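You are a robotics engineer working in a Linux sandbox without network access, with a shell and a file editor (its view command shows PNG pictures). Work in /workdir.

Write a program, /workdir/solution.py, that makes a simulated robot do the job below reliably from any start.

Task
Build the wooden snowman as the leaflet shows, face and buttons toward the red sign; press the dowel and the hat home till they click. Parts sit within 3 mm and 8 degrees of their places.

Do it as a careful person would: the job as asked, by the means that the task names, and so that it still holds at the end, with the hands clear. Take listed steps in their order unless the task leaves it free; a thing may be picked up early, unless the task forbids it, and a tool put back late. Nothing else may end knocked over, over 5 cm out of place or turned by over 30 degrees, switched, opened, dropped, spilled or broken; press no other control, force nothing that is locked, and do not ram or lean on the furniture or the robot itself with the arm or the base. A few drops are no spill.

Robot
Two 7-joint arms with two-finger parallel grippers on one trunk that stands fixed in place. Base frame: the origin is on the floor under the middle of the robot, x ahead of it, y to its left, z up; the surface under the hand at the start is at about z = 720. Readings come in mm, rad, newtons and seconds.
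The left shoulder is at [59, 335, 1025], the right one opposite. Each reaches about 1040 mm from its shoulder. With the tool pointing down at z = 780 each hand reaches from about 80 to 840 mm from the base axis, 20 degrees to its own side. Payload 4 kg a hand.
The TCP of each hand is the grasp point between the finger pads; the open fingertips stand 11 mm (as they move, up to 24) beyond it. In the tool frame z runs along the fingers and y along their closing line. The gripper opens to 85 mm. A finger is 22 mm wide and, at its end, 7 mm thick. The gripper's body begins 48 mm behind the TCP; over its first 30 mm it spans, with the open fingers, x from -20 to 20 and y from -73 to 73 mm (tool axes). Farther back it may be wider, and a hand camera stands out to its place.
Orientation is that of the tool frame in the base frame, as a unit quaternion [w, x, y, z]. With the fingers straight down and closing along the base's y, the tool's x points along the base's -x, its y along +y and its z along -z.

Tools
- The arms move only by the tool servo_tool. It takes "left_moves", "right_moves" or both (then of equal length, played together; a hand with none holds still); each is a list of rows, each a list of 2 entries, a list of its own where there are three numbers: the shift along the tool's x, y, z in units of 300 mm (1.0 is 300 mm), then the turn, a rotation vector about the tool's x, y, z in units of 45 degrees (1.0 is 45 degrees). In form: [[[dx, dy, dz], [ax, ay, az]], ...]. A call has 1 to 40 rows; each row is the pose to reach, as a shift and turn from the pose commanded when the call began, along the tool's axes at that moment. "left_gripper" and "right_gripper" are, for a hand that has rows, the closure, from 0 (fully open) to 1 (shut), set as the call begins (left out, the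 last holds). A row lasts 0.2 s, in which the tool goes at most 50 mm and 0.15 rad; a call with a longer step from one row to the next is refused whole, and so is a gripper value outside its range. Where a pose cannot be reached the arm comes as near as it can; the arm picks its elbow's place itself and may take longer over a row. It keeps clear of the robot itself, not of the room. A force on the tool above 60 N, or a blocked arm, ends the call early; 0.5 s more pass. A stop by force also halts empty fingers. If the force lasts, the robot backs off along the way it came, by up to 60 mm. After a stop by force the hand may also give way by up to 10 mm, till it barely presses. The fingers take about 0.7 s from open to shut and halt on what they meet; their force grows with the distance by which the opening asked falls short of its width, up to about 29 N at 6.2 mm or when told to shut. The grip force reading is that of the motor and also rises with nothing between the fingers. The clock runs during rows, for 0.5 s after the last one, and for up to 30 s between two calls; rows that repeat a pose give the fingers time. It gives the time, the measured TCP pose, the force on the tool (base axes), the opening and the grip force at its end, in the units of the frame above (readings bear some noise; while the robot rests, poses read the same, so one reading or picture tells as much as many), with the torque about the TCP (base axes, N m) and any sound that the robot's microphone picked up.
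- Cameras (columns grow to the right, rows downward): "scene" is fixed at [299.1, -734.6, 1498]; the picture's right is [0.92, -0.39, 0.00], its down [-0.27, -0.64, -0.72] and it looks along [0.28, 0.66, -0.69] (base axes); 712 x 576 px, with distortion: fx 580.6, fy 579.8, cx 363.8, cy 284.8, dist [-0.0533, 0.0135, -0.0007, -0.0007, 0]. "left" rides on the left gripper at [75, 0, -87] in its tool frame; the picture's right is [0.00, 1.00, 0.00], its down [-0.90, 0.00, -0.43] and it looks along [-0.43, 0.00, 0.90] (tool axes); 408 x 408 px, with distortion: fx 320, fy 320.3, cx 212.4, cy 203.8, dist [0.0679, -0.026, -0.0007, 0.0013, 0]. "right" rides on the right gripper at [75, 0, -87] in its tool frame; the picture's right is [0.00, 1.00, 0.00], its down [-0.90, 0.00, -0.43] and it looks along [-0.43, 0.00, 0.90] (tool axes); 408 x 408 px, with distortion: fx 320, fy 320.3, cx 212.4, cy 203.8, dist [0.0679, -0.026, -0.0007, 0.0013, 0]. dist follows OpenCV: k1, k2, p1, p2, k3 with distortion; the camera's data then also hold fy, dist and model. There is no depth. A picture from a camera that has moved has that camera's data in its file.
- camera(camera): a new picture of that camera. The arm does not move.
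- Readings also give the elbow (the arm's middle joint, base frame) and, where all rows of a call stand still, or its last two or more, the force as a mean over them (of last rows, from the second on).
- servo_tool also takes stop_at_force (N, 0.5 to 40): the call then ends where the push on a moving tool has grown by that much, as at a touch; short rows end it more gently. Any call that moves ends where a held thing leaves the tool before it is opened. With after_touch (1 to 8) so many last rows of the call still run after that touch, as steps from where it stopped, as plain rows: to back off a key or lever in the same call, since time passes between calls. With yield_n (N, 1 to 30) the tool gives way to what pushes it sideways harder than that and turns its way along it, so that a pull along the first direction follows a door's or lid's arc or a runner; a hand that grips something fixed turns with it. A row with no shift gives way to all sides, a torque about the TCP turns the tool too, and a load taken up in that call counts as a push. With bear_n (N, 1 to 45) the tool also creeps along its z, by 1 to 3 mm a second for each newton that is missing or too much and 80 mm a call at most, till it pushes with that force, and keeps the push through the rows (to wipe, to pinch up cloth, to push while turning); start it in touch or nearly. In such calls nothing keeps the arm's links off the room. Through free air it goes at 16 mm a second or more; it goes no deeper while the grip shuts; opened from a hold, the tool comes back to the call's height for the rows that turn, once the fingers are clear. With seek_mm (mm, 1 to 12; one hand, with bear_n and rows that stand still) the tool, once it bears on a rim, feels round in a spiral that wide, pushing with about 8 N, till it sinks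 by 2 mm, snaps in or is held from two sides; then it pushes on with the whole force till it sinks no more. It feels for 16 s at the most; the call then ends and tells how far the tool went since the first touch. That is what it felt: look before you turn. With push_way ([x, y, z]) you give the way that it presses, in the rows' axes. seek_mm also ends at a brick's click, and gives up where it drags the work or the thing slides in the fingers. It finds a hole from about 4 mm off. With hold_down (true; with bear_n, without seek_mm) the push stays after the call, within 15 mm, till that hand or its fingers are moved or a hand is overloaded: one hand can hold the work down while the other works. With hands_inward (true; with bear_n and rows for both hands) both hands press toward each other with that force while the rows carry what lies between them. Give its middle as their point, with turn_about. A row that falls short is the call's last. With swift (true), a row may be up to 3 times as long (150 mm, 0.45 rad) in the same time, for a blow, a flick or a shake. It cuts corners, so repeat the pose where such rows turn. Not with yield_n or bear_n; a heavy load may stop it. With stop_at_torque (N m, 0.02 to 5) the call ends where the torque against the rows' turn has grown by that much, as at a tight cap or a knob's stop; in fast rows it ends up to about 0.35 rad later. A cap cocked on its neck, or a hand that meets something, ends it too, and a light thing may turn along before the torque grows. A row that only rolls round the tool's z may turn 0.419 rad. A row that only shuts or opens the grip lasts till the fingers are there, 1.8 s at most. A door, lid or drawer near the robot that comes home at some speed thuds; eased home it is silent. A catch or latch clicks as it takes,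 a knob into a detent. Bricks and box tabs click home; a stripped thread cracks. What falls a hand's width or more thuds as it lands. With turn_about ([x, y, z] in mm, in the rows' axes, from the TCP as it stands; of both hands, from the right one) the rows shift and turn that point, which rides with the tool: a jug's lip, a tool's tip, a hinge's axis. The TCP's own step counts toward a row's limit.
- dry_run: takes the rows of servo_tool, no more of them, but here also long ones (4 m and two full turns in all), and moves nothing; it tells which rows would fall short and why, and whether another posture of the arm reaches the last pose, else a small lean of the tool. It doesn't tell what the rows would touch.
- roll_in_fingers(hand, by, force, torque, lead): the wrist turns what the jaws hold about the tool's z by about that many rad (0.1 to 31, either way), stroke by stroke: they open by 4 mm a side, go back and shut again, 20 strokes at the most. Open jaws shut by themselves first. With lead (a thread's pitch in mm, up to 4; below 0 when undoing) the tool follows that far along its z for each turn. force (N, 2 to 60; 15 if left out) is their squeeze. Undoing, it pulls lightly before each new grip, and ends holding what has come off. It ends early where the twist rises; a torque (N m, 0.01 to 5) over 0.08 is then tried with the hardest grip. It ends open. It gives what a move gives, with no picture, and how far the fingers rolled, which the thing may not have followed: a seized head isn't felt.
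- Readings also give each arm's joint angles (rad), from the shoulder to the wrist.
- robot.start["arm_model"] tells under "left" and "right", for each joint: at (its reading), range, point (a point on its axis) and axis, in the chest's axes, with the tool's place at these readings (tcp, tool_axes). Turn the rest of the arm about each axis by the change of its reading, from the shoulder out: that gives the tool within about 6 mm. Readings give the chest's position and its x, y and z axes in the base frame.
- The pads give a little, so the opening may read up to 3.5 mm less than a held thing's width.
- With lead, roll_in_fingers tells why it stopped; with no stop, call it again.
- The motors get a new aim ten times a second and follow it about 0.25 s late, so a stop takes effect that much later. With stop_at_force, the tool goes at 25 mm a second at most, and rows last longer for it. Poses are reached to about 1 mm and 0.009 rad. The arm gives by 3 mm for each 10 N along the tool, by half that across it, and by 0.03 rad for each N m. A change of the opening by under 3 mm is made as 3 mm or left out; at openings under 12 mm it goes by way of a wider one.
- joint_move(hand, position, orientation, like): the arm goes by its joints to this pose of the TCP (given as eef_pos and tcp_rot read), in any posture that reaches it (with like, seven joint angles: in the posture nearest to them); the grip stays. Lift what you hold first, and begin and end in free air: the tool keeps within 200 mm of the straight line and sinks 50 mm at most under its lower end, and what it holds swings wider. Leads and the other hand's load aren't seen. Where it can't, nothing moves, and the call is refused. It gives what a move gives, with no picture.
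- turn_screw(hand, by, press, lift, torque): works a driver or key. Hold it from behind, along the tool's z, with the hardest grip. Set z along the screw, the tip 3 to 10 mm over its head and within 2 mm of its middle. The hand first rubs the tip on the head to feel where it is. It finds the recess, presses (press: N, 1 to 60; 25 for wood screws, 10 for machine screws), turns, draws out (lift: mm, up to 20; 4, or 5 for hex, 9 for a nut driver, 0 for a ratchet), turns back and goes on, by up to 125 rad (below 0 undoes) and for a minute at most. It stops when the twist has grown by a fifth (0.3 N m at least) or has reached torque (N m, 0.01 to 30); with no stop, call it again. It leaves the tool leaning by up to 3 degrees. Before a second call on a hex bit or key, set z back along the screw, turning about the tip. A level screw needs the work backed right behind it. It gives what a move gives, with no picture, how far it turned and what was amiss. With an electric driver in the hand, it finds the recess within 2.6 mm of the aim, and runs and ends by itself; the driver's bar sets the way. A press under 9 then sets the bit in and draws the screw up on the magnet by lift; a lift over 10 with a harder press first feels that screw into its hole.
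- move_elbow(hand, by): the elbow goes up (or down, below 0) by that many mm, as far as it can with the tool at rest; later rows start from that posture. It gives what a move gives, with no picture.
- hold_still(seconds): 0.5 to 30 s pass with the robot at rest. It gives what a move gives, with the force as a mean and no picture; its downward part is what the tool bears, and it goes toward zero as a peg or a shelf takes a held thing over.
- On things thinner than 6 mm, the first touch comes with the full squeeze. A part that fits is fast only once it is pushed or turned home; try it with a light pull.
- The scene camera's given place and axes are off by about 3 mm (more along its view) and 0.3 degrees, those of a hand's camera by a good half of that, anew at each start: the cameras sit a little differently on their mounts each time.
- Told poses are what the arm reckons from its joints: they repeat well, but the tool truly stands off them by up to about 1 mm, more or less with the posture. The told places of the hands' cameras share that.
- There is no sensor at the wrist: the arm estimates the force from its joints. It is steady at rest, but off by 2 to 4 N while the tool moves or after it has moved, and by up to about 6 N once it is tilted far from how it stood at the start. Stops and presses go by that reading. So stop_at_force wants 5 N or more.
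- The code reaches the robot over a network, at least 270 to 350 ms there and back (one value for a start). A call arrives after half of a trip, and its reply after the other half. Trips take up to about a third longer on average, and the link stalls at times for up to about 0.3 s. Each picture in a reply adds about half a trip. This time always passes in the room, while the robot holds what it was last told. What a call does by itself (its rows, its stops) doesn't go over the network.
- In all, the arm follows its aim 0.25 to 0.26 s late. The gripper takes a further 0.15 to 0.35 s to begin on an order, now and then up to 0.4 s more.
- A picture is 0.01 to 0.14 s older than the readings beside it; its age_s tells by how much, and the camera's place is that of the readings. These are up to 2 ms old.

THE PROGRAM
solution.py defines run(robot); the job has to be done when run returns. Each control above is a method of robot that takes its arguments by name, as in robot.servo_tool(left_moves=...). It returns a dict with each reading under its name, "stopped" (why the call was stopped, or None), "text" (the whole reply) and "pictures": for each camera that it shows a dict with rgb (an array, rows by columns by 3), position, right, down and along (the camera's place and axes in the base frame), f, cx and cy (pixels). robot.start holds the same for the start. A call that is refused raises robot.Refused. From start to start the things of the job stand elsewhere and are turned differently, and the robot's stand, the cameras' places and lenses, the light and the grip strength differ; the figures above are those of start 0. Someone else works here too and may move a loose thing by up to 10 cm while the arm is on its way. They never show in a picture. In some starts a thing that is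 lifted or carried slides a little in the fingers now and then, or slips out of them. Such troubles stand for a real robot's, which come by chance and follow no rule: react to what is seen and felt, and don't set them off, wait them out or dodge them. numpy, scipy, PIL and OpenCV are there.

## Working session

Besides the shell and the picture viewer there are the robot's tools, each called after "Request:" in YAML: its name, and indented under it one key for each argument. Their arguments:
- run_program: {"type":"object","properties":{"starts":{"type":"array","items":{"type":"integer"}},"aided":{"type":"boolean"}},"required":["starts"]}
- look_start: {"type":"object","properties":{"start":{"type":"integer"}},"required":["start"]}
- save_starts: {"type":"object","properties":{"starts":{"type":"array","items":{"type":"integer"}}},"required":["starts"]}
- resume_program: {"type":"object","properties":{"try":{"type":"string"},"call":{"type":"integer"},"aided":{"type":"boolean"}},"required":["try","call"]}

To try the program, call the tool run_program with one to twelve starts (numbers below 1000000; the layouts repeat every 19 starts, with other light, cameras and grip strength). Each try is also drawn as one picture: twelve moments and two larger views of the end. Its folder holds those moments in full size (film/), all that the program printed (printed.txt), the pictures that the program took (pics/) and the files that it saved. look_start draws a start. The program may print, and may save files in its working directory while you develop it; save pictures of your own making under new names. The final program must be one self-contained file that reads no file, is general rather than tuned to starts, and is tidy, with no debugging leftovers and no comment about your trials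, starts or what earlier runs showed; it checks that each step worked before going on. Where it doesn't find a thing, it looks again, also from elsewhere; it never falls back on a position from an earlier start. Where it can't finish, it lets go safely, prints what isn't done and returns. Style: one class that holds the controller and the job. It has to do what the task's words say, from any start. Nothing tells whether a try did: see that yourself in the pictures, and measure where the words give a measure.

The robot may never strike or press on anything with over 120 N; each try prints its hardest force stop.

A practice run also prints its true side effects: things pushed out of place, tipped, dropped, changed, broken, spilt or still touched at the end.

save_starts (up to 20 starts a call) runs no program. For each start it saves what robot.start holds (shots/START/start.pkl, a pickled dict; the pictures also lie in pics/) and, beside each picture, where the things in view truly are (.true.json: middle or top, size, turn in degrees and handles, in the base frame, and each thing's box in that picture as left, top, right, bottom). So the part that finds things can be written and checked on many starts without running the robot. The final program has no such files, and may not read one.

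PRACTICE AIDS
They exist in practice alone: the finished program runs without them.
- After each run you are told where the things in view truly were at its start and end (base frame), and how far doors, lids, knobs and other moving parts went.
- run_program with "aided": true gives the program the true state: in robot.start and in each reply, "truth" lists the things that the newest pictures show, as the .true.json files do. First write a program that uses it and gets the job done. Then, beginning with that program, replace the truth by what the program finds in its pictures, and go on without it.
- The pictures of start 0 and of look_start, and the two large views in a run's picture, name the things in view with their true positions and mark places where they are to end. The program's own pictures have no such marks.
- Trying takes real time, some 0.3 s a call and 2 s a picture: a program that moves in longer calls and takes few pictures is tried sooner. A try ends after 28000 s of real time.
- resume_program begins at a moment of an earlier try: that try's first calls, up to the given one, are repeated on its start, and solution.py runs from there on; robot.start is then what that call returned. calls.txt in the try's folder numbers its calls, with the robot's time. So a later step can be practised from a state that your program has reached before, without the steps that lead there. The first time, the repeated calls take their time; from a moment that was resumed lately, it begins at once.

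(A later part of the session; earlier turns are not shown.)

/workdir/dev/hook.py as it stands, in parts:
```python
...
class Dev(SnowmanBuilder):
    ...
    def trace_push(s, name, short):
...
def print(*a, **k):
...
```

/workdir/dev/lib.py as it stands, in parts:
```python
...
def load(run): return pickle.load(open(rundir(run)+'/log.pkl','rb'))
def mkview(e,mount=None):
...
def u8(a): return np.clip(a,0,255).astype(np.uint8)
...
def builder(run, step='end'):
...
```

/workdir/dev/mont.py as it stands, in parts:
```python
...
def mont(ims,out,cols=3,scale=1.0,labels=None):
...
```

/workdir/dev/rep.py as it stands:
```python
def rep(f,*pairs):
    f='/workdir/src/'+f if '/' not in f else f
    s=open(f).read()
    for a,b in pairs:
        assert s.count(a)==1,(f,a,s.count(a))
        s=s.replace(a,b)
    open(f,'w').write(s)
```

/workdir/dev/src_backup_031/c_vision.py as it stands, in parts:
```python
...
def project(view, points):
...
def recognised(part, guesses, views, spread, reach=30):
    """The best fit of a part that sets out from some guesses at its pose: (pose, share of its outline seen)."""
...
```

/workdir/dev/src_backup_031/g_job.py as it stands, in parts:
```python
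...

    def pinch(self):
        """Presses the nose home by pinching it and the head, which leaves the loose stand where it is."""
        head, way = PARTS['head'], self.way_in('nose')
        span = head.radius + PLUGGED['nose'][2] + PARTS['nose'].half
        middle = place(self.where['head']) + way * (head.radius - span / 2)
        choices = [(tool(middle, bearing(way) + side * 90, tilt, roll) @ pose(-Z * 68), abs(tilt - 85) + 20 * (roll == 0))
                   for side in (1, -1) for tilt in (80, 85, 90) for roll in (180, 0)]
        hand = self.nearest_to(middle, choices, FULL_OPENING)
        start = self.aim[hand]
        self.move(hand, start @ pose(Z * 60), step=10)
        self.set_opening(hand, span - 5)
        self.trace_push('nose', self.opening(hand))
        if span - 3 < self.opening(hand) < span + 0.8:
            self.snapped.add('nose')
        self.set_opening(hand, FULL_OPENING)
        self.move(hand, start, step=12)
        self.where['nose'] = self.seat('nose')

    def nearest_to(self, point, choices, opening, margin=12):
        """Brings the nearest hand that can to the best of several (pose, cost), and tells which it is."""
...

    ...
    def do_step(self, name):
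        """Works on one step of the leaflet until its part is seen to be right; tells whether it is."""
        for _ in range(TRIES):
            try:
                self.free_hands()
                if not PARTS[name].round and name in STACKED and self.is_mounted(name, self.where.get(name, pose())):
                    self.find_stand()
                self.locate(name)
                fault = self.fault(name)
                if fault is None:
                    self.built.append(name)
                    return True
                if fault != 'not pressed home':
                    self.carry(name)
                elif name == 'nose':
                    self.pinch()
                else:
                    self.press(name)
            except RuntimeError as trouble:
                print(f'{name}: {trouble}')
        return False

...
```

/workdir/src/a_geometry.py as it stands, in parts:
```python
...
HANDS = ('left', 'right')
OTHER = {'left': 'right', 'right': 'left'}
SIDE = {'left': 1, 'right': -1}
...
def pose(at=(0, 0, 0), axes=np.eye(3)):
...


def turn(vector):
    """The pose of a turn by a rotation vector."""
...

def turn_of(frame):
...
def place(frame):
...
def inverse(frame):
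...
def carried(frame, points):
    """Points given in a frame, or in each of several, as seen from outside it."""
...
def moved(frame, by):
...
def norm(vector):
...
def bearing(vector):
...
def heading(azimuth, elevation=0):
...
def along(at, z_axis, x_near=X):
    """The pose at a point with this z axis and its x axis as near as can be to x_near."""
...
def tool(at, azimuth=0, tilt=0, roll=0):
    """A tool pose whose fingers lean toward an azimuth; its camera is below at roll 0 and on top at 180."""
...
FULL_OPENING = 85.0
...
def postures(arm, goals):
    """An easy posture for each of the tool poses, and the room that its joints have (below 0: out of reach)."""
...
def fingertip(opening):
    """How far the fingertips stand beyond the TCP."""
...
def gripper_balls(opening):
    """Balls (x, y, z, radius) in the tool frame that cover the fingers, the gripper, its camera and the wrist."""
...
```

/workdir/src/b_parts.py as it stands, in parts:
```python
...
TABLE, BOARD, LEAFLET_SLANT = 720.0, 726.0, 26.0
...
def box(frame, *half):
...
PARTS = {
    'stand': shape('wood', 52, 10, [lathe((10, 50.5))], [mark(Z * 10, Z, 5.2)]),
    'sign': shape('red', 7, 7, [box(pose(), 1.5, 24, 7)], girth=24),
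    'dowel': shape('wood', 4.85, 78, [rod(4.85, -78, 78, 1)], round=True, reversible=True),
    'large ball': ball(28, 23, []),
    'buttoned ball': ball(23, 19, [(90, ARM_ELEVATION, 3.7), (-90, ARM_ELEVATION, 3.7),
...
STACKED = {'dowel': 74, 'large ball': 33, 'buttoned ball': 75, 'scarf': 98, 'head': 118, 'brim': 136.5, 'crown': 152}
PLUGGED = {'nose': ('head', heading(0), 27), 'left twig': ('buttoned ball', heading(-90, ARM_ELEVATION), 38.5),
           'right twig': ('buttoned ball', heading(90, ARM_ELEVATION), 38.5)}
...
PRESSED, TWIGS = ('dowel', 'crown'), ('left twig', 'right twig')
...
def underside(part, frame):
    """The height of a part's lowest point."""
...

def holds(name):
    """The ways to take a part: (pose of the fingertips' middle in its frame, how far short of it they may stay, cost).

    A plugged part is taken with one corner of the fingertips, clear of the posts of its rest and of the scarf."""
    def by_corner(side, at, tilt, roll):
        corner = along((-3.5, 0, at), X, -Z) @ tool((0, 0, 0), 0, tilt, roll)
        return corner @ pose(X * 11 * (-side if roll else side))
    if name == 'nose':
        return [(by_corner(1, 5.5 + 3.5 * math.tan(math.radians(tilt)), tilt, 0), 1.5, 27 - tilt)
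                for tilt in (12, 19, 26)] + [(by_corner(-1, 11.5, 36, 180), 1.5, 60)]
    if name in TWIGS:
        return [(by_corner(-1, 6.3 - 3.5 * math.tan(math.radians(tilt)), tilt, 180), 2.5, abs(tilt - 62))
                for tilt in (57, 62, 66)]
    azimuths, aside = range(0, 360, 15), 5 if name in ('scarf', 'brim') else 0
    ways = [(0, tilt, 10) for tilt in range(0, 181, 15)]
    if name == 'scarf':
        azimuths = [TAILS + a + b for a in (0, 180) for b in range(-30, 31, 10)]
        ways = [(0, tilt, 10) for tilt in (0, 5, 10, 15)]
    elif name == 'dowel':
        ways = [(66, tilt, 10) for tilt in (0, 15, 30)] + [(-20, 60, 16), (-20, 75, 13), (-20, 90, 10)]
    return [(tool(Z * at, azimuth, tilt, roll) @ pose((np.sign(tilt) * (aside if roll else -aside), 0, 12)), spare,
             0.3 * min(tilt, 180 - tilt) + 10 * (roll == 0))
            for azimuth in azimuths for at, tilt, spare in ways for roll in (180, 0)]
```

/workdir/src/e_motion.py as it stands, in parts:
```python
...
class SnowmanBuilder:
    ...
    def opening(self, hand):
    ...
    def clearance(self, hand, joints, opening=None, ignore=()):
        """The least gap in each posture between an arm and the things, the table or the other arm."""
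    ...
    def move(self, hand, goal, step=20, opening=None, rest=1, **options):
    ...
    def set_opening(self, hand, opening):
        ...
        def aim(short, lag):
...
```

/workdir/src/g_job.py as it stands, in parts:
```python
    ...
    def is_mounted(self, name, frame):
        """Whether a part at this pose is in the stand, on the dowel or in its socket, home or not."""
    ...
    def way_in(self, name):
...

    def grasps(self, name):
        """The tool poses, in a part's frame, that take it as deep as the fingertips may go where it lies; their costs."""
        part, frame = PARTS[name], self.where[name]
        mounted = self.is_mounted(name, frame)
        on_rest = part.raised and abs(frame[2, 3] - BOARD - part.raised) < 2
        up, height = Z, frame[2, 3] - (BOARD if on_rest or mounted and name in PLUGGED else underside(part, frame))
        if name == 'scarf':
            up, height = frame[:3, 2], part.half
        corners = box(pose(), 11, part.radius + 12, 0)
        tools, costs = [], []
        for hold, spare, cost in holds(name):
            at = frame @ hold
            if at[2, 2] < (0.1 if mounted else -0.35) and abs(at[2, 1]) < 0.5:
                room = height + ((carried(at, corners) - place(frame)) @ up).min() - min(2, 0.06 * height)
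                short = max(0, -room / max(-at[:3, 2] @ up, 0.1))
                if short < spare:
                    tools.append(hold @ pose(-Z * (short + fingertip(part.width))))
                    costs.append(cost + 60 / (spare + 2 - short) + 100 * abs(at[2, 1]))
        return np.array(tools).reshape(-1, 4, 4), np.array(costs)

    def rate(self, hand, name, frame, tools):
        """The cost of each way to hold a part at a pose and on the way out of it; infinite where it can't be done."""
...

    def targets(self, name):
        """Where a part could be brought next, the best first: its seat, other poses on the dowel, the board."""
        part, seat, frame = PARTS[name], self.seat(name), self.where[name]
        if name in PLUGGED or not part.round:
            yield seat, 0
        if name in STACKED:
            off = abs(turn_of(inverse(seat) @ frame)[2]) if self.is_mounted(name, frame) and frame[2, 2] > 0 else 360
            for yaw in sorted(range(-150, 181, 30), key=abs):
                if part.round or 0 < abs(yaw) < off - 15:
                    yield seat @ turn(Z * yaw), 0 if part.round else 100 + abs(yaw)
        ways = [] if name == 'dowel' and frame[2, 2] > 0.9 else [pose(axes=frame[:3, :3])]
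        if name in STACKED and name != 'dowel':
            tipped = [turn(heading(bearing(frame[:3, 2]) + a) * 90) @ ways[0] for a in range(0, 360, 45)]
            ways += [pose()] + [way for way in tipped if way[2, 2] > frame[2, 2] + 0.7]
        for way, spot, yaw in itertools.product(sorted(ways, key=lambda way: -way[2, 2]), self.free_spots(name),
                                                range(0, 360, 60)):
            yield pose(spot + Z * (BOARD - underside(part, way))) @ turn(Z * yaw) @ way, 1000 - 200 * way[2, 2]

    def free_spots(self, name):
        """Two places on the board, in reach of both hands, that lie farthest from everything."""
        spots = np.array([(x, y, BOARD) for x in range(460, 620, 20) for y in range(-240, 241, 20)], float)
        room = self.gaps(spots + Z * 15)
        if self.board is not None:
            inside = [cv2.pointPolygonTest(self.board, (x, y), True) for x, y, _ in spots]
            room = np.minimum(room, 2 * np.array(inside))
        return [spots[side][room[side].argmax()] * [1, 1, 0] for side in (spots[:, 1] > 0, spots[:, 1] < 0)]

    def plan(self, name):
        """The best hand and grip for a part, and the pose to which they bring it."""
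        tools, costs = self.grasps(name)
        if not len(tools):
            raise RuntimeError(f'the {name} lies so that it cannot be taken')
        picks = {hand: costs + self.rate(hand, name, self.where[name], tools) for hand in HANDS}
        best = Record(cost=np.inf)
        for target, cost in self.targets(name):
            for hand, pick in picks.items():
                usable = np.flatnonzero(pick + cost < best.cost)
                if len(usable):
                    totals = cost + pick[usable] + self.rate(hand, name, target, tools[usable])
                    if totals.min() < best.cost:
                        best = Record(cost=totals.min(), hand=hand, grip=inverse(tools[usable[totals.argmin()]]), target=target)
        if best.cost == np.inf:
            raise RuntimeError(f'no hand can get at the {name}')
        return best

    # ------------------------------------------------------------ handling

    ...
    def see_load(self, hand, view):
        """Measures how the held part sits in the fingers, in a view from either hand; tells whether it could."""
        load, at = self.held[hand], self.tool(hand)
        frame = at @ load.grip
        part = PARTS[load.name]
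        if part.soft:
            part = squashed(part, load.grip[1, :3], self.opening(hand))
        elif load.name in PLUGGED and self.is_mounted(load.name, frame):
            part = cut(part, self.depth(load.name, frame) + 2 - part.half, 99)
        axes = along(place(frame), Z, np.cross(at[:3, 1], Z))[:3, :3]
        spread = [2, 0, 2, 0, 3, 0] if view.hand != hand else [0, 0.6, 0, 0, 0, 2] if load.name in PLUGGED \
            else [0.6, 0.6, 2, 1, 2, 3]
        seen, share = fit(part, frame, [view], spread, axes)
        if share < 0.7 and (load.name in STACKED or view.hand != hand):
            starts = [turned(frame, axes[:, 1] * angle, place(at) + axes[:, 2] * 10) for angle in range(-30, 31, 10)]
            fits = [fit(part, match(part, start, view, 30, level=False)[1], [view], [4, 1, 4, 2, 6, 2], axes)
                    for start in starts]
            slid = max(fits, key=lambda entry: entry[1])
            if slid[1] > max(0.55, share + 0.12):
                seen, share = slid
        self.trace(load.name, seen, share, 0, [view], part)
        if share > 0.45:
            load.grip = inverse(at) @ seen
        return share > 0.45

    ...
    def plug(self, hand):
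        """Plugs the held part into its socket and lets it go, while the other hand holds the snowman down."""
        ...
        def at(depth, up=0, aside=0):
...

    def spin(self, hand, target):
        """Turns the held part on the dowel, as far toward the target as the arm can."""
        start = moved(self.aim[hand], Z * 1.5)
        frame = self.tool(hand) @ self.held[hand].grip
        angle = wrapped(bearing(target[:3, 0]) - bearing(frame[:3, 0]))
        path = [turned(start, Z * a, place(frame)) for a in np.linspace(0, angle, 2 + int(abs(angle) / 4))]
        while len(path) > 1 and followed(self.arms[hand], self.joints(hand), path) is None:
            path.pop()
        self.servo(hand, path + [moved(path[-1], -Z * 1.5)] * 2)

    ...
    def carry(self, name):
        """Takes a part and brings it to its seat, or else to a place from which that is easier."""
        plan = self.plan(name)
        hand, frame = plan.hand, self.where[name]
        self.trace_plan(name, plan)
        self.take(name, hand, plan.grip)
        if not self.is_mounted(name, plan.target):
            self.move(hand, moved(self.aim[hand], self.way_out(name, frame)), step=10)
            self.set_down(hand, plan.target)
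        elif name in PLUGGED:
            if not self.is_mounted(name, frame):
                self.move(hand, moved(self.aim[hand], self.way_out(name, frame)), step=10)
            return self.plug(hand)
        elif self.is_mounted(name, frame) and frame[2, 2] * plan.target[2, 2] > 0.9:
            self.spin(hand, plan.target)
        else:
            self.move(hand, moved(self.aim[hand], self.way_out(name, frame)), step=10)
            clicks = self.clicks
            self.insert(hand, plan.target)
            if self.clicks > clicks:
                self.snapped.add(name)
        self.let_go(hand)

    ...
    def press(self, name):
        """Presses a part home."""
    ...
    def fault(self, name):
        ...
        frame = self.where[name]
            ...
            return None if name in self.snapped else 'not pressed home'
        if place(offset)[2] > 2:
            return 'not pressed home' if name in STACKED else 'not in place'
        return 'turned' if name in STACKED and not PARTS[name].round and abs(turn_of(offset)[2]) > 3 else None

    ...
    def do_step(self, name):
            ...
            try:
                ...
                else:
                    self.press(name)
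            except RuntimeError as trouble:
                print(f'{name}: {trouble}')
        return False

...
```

View /workdir/v/a.png

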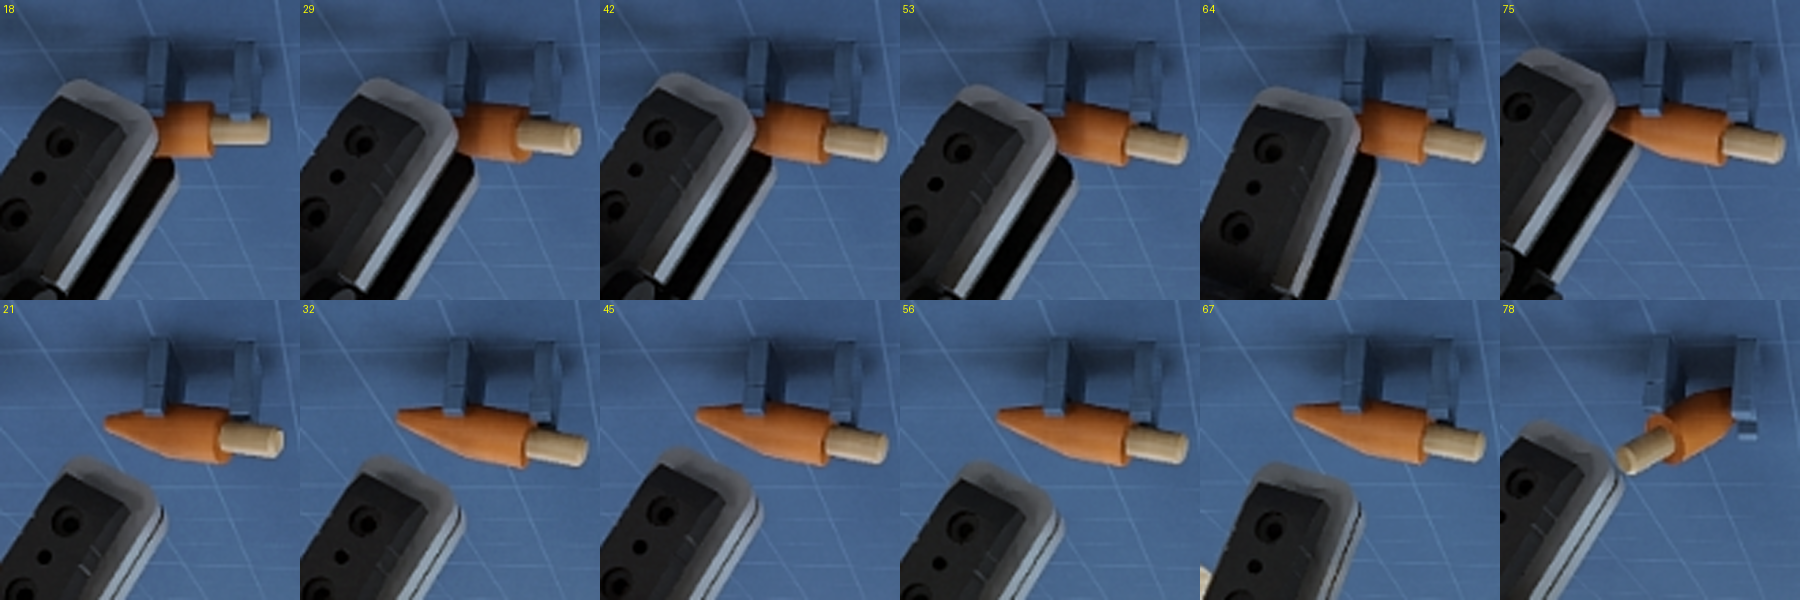

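```bash
cd /workdir && python - <<'EOF'
exec(open('/workdir/dev/lib.py').read())
ims=[]
L=load(34); L5=load(35)
sel=[e for e in L if e['n'] in (2,4,22)]
for e in sel:
    v=mkview(e); N=along((535,205,742),-X,Z)
    N2,sh=recognised(PARTS['nose'],[N],[v],[3,3,0.1,1,1,3]); print(e['n'],place(v.camera),place(N2),sh)
    off=place(N2)-place(N); off[0]=0 if e['n']==22 else off[0]
    c=project(v,np.array([540,205,738.])); z=7; size=620
    M=np.array([[z,0,size/2-z*c[0]],[0,z,size/2-z*c[1]]])
    im=cv2.warpAffine(u8(v.image*1.5),M,(size,size),flags=cv2.INTER_CUBIC)
    for zc,w in ((2,9),(-14,6.7)):
        for p in box(N@pose((-8,0,zc)),8,w,2):
            u=M@np.r_[project(v,p+off),1]; cv2.circle(im,tuple(u.round().astype(int)),3,(0,255,0),-1)
    ims.append(im)
mont(ims,'/workdir/v/a.png',3,1,[str(e['n']) for e in sel])
EOF
```

```text
2 [576.67 276.28 884.45] [535.12 203.85 742.  ] 0.9770114942528736
4 [616.43 204.21 884.1 ] [535.15 203.74 742.  ] 1.0
22 [569.94 336.88 786.85] [536.77 204.27 742.01] 0.87
```

View /workdir/v/a.png

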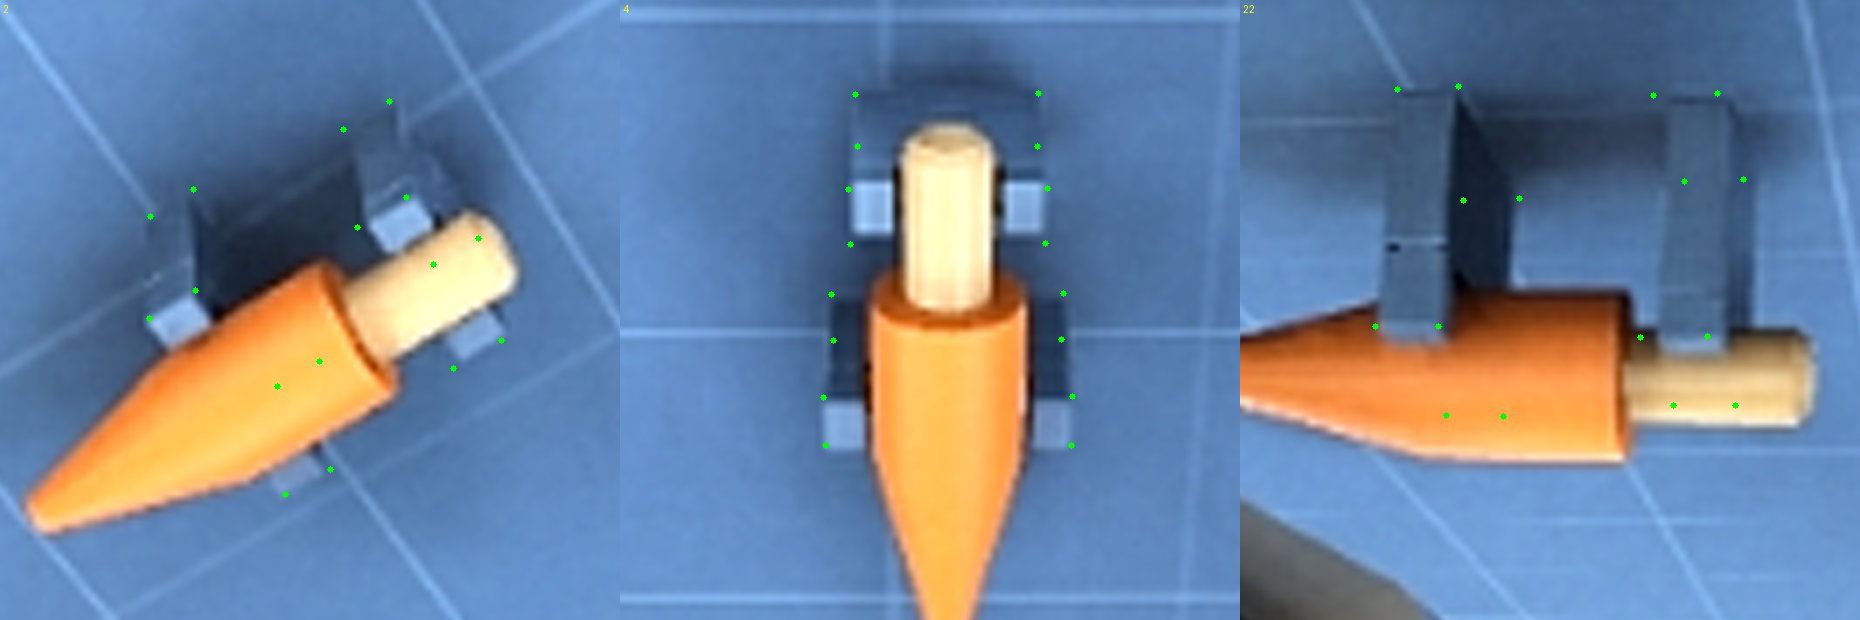

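```bash
cd /workdir && python - <<'EOF'
exec(open('dev/rep.py').read())
s=open('src/b_parts.py').read()
a=s.index("def holds("); z=s.index("    azimuths, aside = range(0, 360, 15)")
s=s[:a]+'''def holds(name, on_rest):
    """The ways to take a part: (pose of the fingertips' middle in its frame, how far short of it they may stay, cost).

    A plugged part is taken with a corner of the fingertips between the posts of its rest. The nose shoots out of
    a grip on its cone, so it goes into the head only from the board, where the pads can lie flat on its thick end."""
    def by_corner(at, below, tilt, roll, azimuth=0):
        return along((-below, 0, at), X, -Z) @ tool((0, 0, 0), azimuth, tilt, roll) @ pose(X * (11 if roll else -11))
    if name == 'nose':
        flat = [] if on_rest else [(by_corner(19.5, 4.5, tilt, 0), 1.5, 5 - tilt) for tilt in (0, 5)]
        return flat + [(by_corner(-6, 4.5, 45, roll, azimuth), 1.5, 20) for roll in (0, 180) for azimuth in (0, 180)]
    if name in TWIGS:
        return [(by_corner(6.3 - 3.5 * math.tan(math.radians(tilt)), 3.5, tilt, 180), 2.5, abs(tilt - 62))
                for tilt in (57, 62, 66)] + [(by_corner(4, 3.5, 0, roll), 2.5, 20) for roll in (0, 180)]
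'''+s[z:]
open('src/b_parts.py','w').write(s)

s=open('src/g_job.py').read()
a=s.index("    def targets(self"); z=s.index("    def free_spots(")
s=s[:a]+'''    def seats(self, name, hand):
        """The poses on the snowman to which a hand could bring a part next, with their costs."""
        part, seat, frame = PARTS[name], self.seat(name), self.where[name]
        if name in PLUGGED:
            return [(seat @ turn(Z * 35 * SIDE[hand] * (name == 'nose')), 0)]
        if part.round:
            return [(seat @ turn(Z * yaw), 0) for yaw in range(0, 360, 30)]
        off = abs(turn_of(inverse(seat) @ frame)[2]) if self.is_mounted(name, frame) and frame[2, 2] > 0 else 360
        return [(seat, 0)] + [(seat @ turn(Z * yaw), 100 + abs(yaw)) for yaw in range(-150, 181, 30)
                              if 0 < abs(yaw) < off - 15]

    def stopovers(self, name):
        """The poses on the board from which a part may be easier to bring to its seat, with their costs."""
        part, frame = PARTS[name], self.where[name]
        ways = [] if name == 'dowel' and frame[2, 2] > 0.9 else [pose(axes=frame[:3, :3])]
        if name in PLUGGED:
            ways = [along((0, 0, 0), X, Z)]
        elif name != 'dowel':
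            tipped = [turn(heading(bearing(frame[:3, 2]) + a) * 90) @ ways[0] for a in range(0, 360, 45)]
            ways += [pose()] + [way for way in tipped if way[2, 2] > frame[2, 2] + 0.7]
        for way, spot, yaw in itertools.product(sorted(ways, key=lambda way: -way[2, 2]), self.free_spots(name),
                                                range(0, 360, 60)):
            target = pose(spot + Z * (BOARD - underside(part, way))) @ turn(Z * yaw) @ way
            onward = self.best_move(name, target, self.seats).cost if name in PLUGGED else -200 * way[2, 2]
            yield target, onward

'''+s[z:]
a=s.index("    def plan(self"); z=s.index("    # ------------------------------------------------------------ handling")
s=s[:a]+'''    def best_move(self, name, frame, targets):
        """The best hand and grip that bring a part from a pose to one of its targets, and that target."""
        best = Record(cost=np.inf)
        tools, costs = self.grasps(name, frame)
        for hand in HANDS:
            pick = costs + self.rate(hand, name, frame, tools)
            for target, cost in targets(name, hand):
                usable = np.flatnonzero(pick + cost < best.cost)
                totals = cost + pick[usable] + self.rate(hand, name, target, tools[usable])
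                if totals.min(initial=np.inf) < best.cost:
                    best = Record(cost=totals.min(), hand=hand, grip=inverse(tools[usable[totals.argmin()]]), target=target)
        return best

    def plan(self, name):
        """How to bring a part to its seat, or else to a stopover."""
        best = self.best_move(name, self.where[name], self.seats)
        if best.cost == np.inf:
            stopovers = list(self.stopovers(name))
            best = self.best_move(name, self.where[name], lambda *_: stopovers)
        if best.cost == np.inf:
            raise RuntimeError(f'no hand can get at the {name}')
        return best

'''+s[z:]
a=s.index("    def spin(")
s=s[:a]+'''    def pinch(self):
        """Presses the nose home by pinching it and the head, which leaves the loose stand where it is."""
        head, way = PARTS['head'], self.way_in('nose')
        span = head.radius + PLUGGED['nose'][2] + PARTS['nose'].half
        middle = place(self.where['head']) + way * (head.radius - span / 2)
        choices = [(tool(middle, bearing(way) + side * 90, tilt, roll) @ pose(-Z * 68), abs(tilt - 85) + 20 * (roll == 0))
                   for side in (1, -1) for tilt in (80, 85, 90) for roll in (180, 0)]
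        hand = self.nearest_to(middle, choices, FULL_OPENING)
        start = self.aim[hand]
        self.move(hand, start @ pose(Z * 60), step=10)
        self.set_opening(hand, span - 5)
        self.trace_push('nose', self.opening(hand))
        if span - 3 < self.opening(hand) < span + 0.8:
            self.snapped.add('nose')
        self.set_opening(hand, FULL_OPENING)
        self.move(hand, start, step=12)
        self.where['nose'] = self.seat('nose')

'''+s[a:]
open('src/g_job.py','w').write(s)
rep('g_job.py',
("""    def grasps(self, name):
""","""    def grasps(self, name, frame):
"""),
("""        part, frame = PARTS[name], self.where[name]
        mounted = self.is_mounted(name, frame)
        on_rest = part.raised and abs(frame[2, 3] - BOARD - part.raised) < 2
""","""        part, mounted = PARTS[name], self.is_mounted(name, frame)
        on_rest = part.raised and abs(frame[2, 3] - BOARD - part.raised) < 3
"""),
("in holds(name):","in holds(name, on_rest):"),
("""        axes = along(place(frame), Z, np.cross(at[:3, 1], Z))[:3, :3]
""","""        axes = along(place(frame), Z - at[:3, 1] * at[2, 1], np.cross(at[:3, 1], Z))[:3, :3]
"""),
("""            return self.plug(hand)""","""            self.held[hand].grip = self.held[hand].grip @ inverse(plan.target) @ self.seat(name)
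            return self.plug(hand)"""),
("""        if place(offset)[2] > 2:
            return 'not pressed home' if name in STACKED else 'not in place'
""","""        if place(offset)[2] > 2 and name not in self.snapped:
            return 'not in place' if name in TWIGS else 'not pressed home'
"""),
("""                else:
                    self.press(name)
""","""                elif name == 'nose':
                    self.pinch()
                else:
                    self.press(name)
"""))
EOF
cat > dev/t_steady.py <<'EOF'
exec(open('/workdir/dev/lib.py').read())
b=builder('19:2','nose')
def hb(T,op):
    B=gripper_balls(op); return carried(T,B[:,:3]),B[:,3]
d = lambda T: f"az {bearing(T[:3, 2]):.0f} tilt {math.degrees(math.acos(np.clip(-T[2, 2], -1, 1))):.0f} camaz {bearing(T[:3, 0]):.0f}"
for dx,dy in ((595,-115),(645,-115),(595,35),(595,-15),(645,-65)):
  sh=np.array([dx,dy,736])-place(b.where['stand']); b.where={k:moved(v,sh) for k,v in b.where.items()}; b.rests={k:(p,moved(v,sh)) for k,(p,v) in b.rests.items()}; b.leaflet=moved(b.leaflet,sh); b.board=(b.board+sh[:2]).astype(np.float32)
  name='nose'; b.where['nose']=along((dx-60,dy+270,742),-X,Z)
  for k in range(2):
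    t0=time.time(); p=b.plan(name); print(dx,dy,p.hand,round(p.cost),'pick',d(b.where[name]@inverse(p.grip)),'put',d(p.target@inverse(p.grip)),place(p.target),round(bearing(p.target[:3,2])),f'{time.time()-t0:.1f}s')
    b.where[name]=p.target
  del b.where[name]
  hand=p.hand; other=OTHER[hand]; way=b.way_in(name); home=p.target@inverse(p.grip)
  P,R=hb(home,25); P2,R2=hb(moved(home,-way*22),25); P=np.vstack([P,P2]); R=np.r_[R,R2]
  end=place(b.seat('crown'))+Z*13
  rows=[]
  for az,tilt,roll in itertools.product(range(0,360,15),(30,45,60),(180,)):
        T=tool(end,az,tilt,roll)@pose((11 if roll else -11,0,-fingertip(0)))
        Q,S=hb(T,0); g=(norm(Q[:,None]-P)-R-S[:,None]).min()
        if g>3: rows.append((az,tilt,roll,g,T))
  if rows:
        J,room=postures(b.arms[other],[r[4] for r in rows]); c=b.clearance(other,J,0,('crown','other arm','dowel'))
        rows=[f"{r[0]}/{r[1]}/{r[2]}:g{r[3]:.0f}c{cc:.0f}r{ro:.1f}" for r,cc,ro in sorted(zip(rows,c,room),key=lambda e:-e[0][3]) if ro>0.2 and cc>3]
  print('   ',' '.join(rows[:6]))
EOF
python dev/t_steady.py
```

```text
595 -115 right 67 pick az 0 tilt 45 camaz 180 put az -0 tilt 45 camaz 180 [500.   20.  731.5] 180 0.9s
595 -115 left 30 pick az -0 tilt 5 camaz 180 put az -82 tilt 35 camaz -178 [ 567.95 -114.08  854.  ] 179 0.1s
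    90/60/180:g17c27r0.9 105/60/180:g16c27r0.7 120/60/180:g15c27r0.4 105/45/180:g14c27r0.8 120/45/180:g12c27r0.5 120/30/180:g11c27r0.6
645 -115 right 67 pick az 0 tilt 45 camaz 180 put az -0 tilt 45 camaz 180 [540.   20.  731.5] 180 1.0s
645 -115 left 30 pick az -0 tilt 5 camaz 180 put az -82 tilt 35 camaz -178 [ 617.95 -114.08  854.  ] 179 0.1s
    90/60/180:g17c27r1.0 105/60/180:g16c27r0.6 105/45/180:g14c27r0.6 120/45/180:g12c27r0.2 120/30/180:g11c27r0.4 75/60/180:g11c27r0.9
595 35 right 72 pick az 0 tilt 45 camaz 180 put az -0 tilt 45 camaz 180 [500.  180.  731.5] 180 1.0s
595 35 right 35 pick az -0 tilt 5 camaz 180 put az 80 tilt 35 camaz 176 [567.95  35.92 854.  ] 179 0.1s
    270/60/180:g17c27r1.0 255/60/180:g16c27r0.8 255/45/180:g15c27r0.9 240/60/180:g15c27r0.5 240/45/180:g13c27r0.6 240/30/180:g10c27r0.6
595 -15 right 100 pick az 0 tilt 45 camaz 180 put az -0 tilt 45 camaz 180 [500.  120.  731.5] 180 1.0s
595 -15 left 63 pick az -0 tilt 5 camaz 180 put az -82 tilt 35 camaz -178 [567.95 -14.08 854.  ] 179 0.1s
    90/60/180:g17c27r1.0 105/60/180:g16c27r0.9 120/60/180:g15c27r0.5 105/45/180:g14c27r0.9 120/45/180:g12c27r0.5 120/30/180:g11c27r0.6
645 -65 right 72 pick az 0 tilt 45 camaz 180 put az -0 tilt 45 camaz 180 [540.   80.  731.5] 180 1.0s
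645 -65 left 35 pick az -0 tilt 5 camaz 180 put az -82 tilt 35 camaz -178 [617.95 -64.08 854.  ] 179 0.1s
    90/60/180:g17c27r1.0 105/60/180:g16c27r0.6 105/45/180:g14c27r0.6 120/30/180:g11c27r0.3 75/60/180:g11c27r0.9 90/45/180:g10c27r0.9
```

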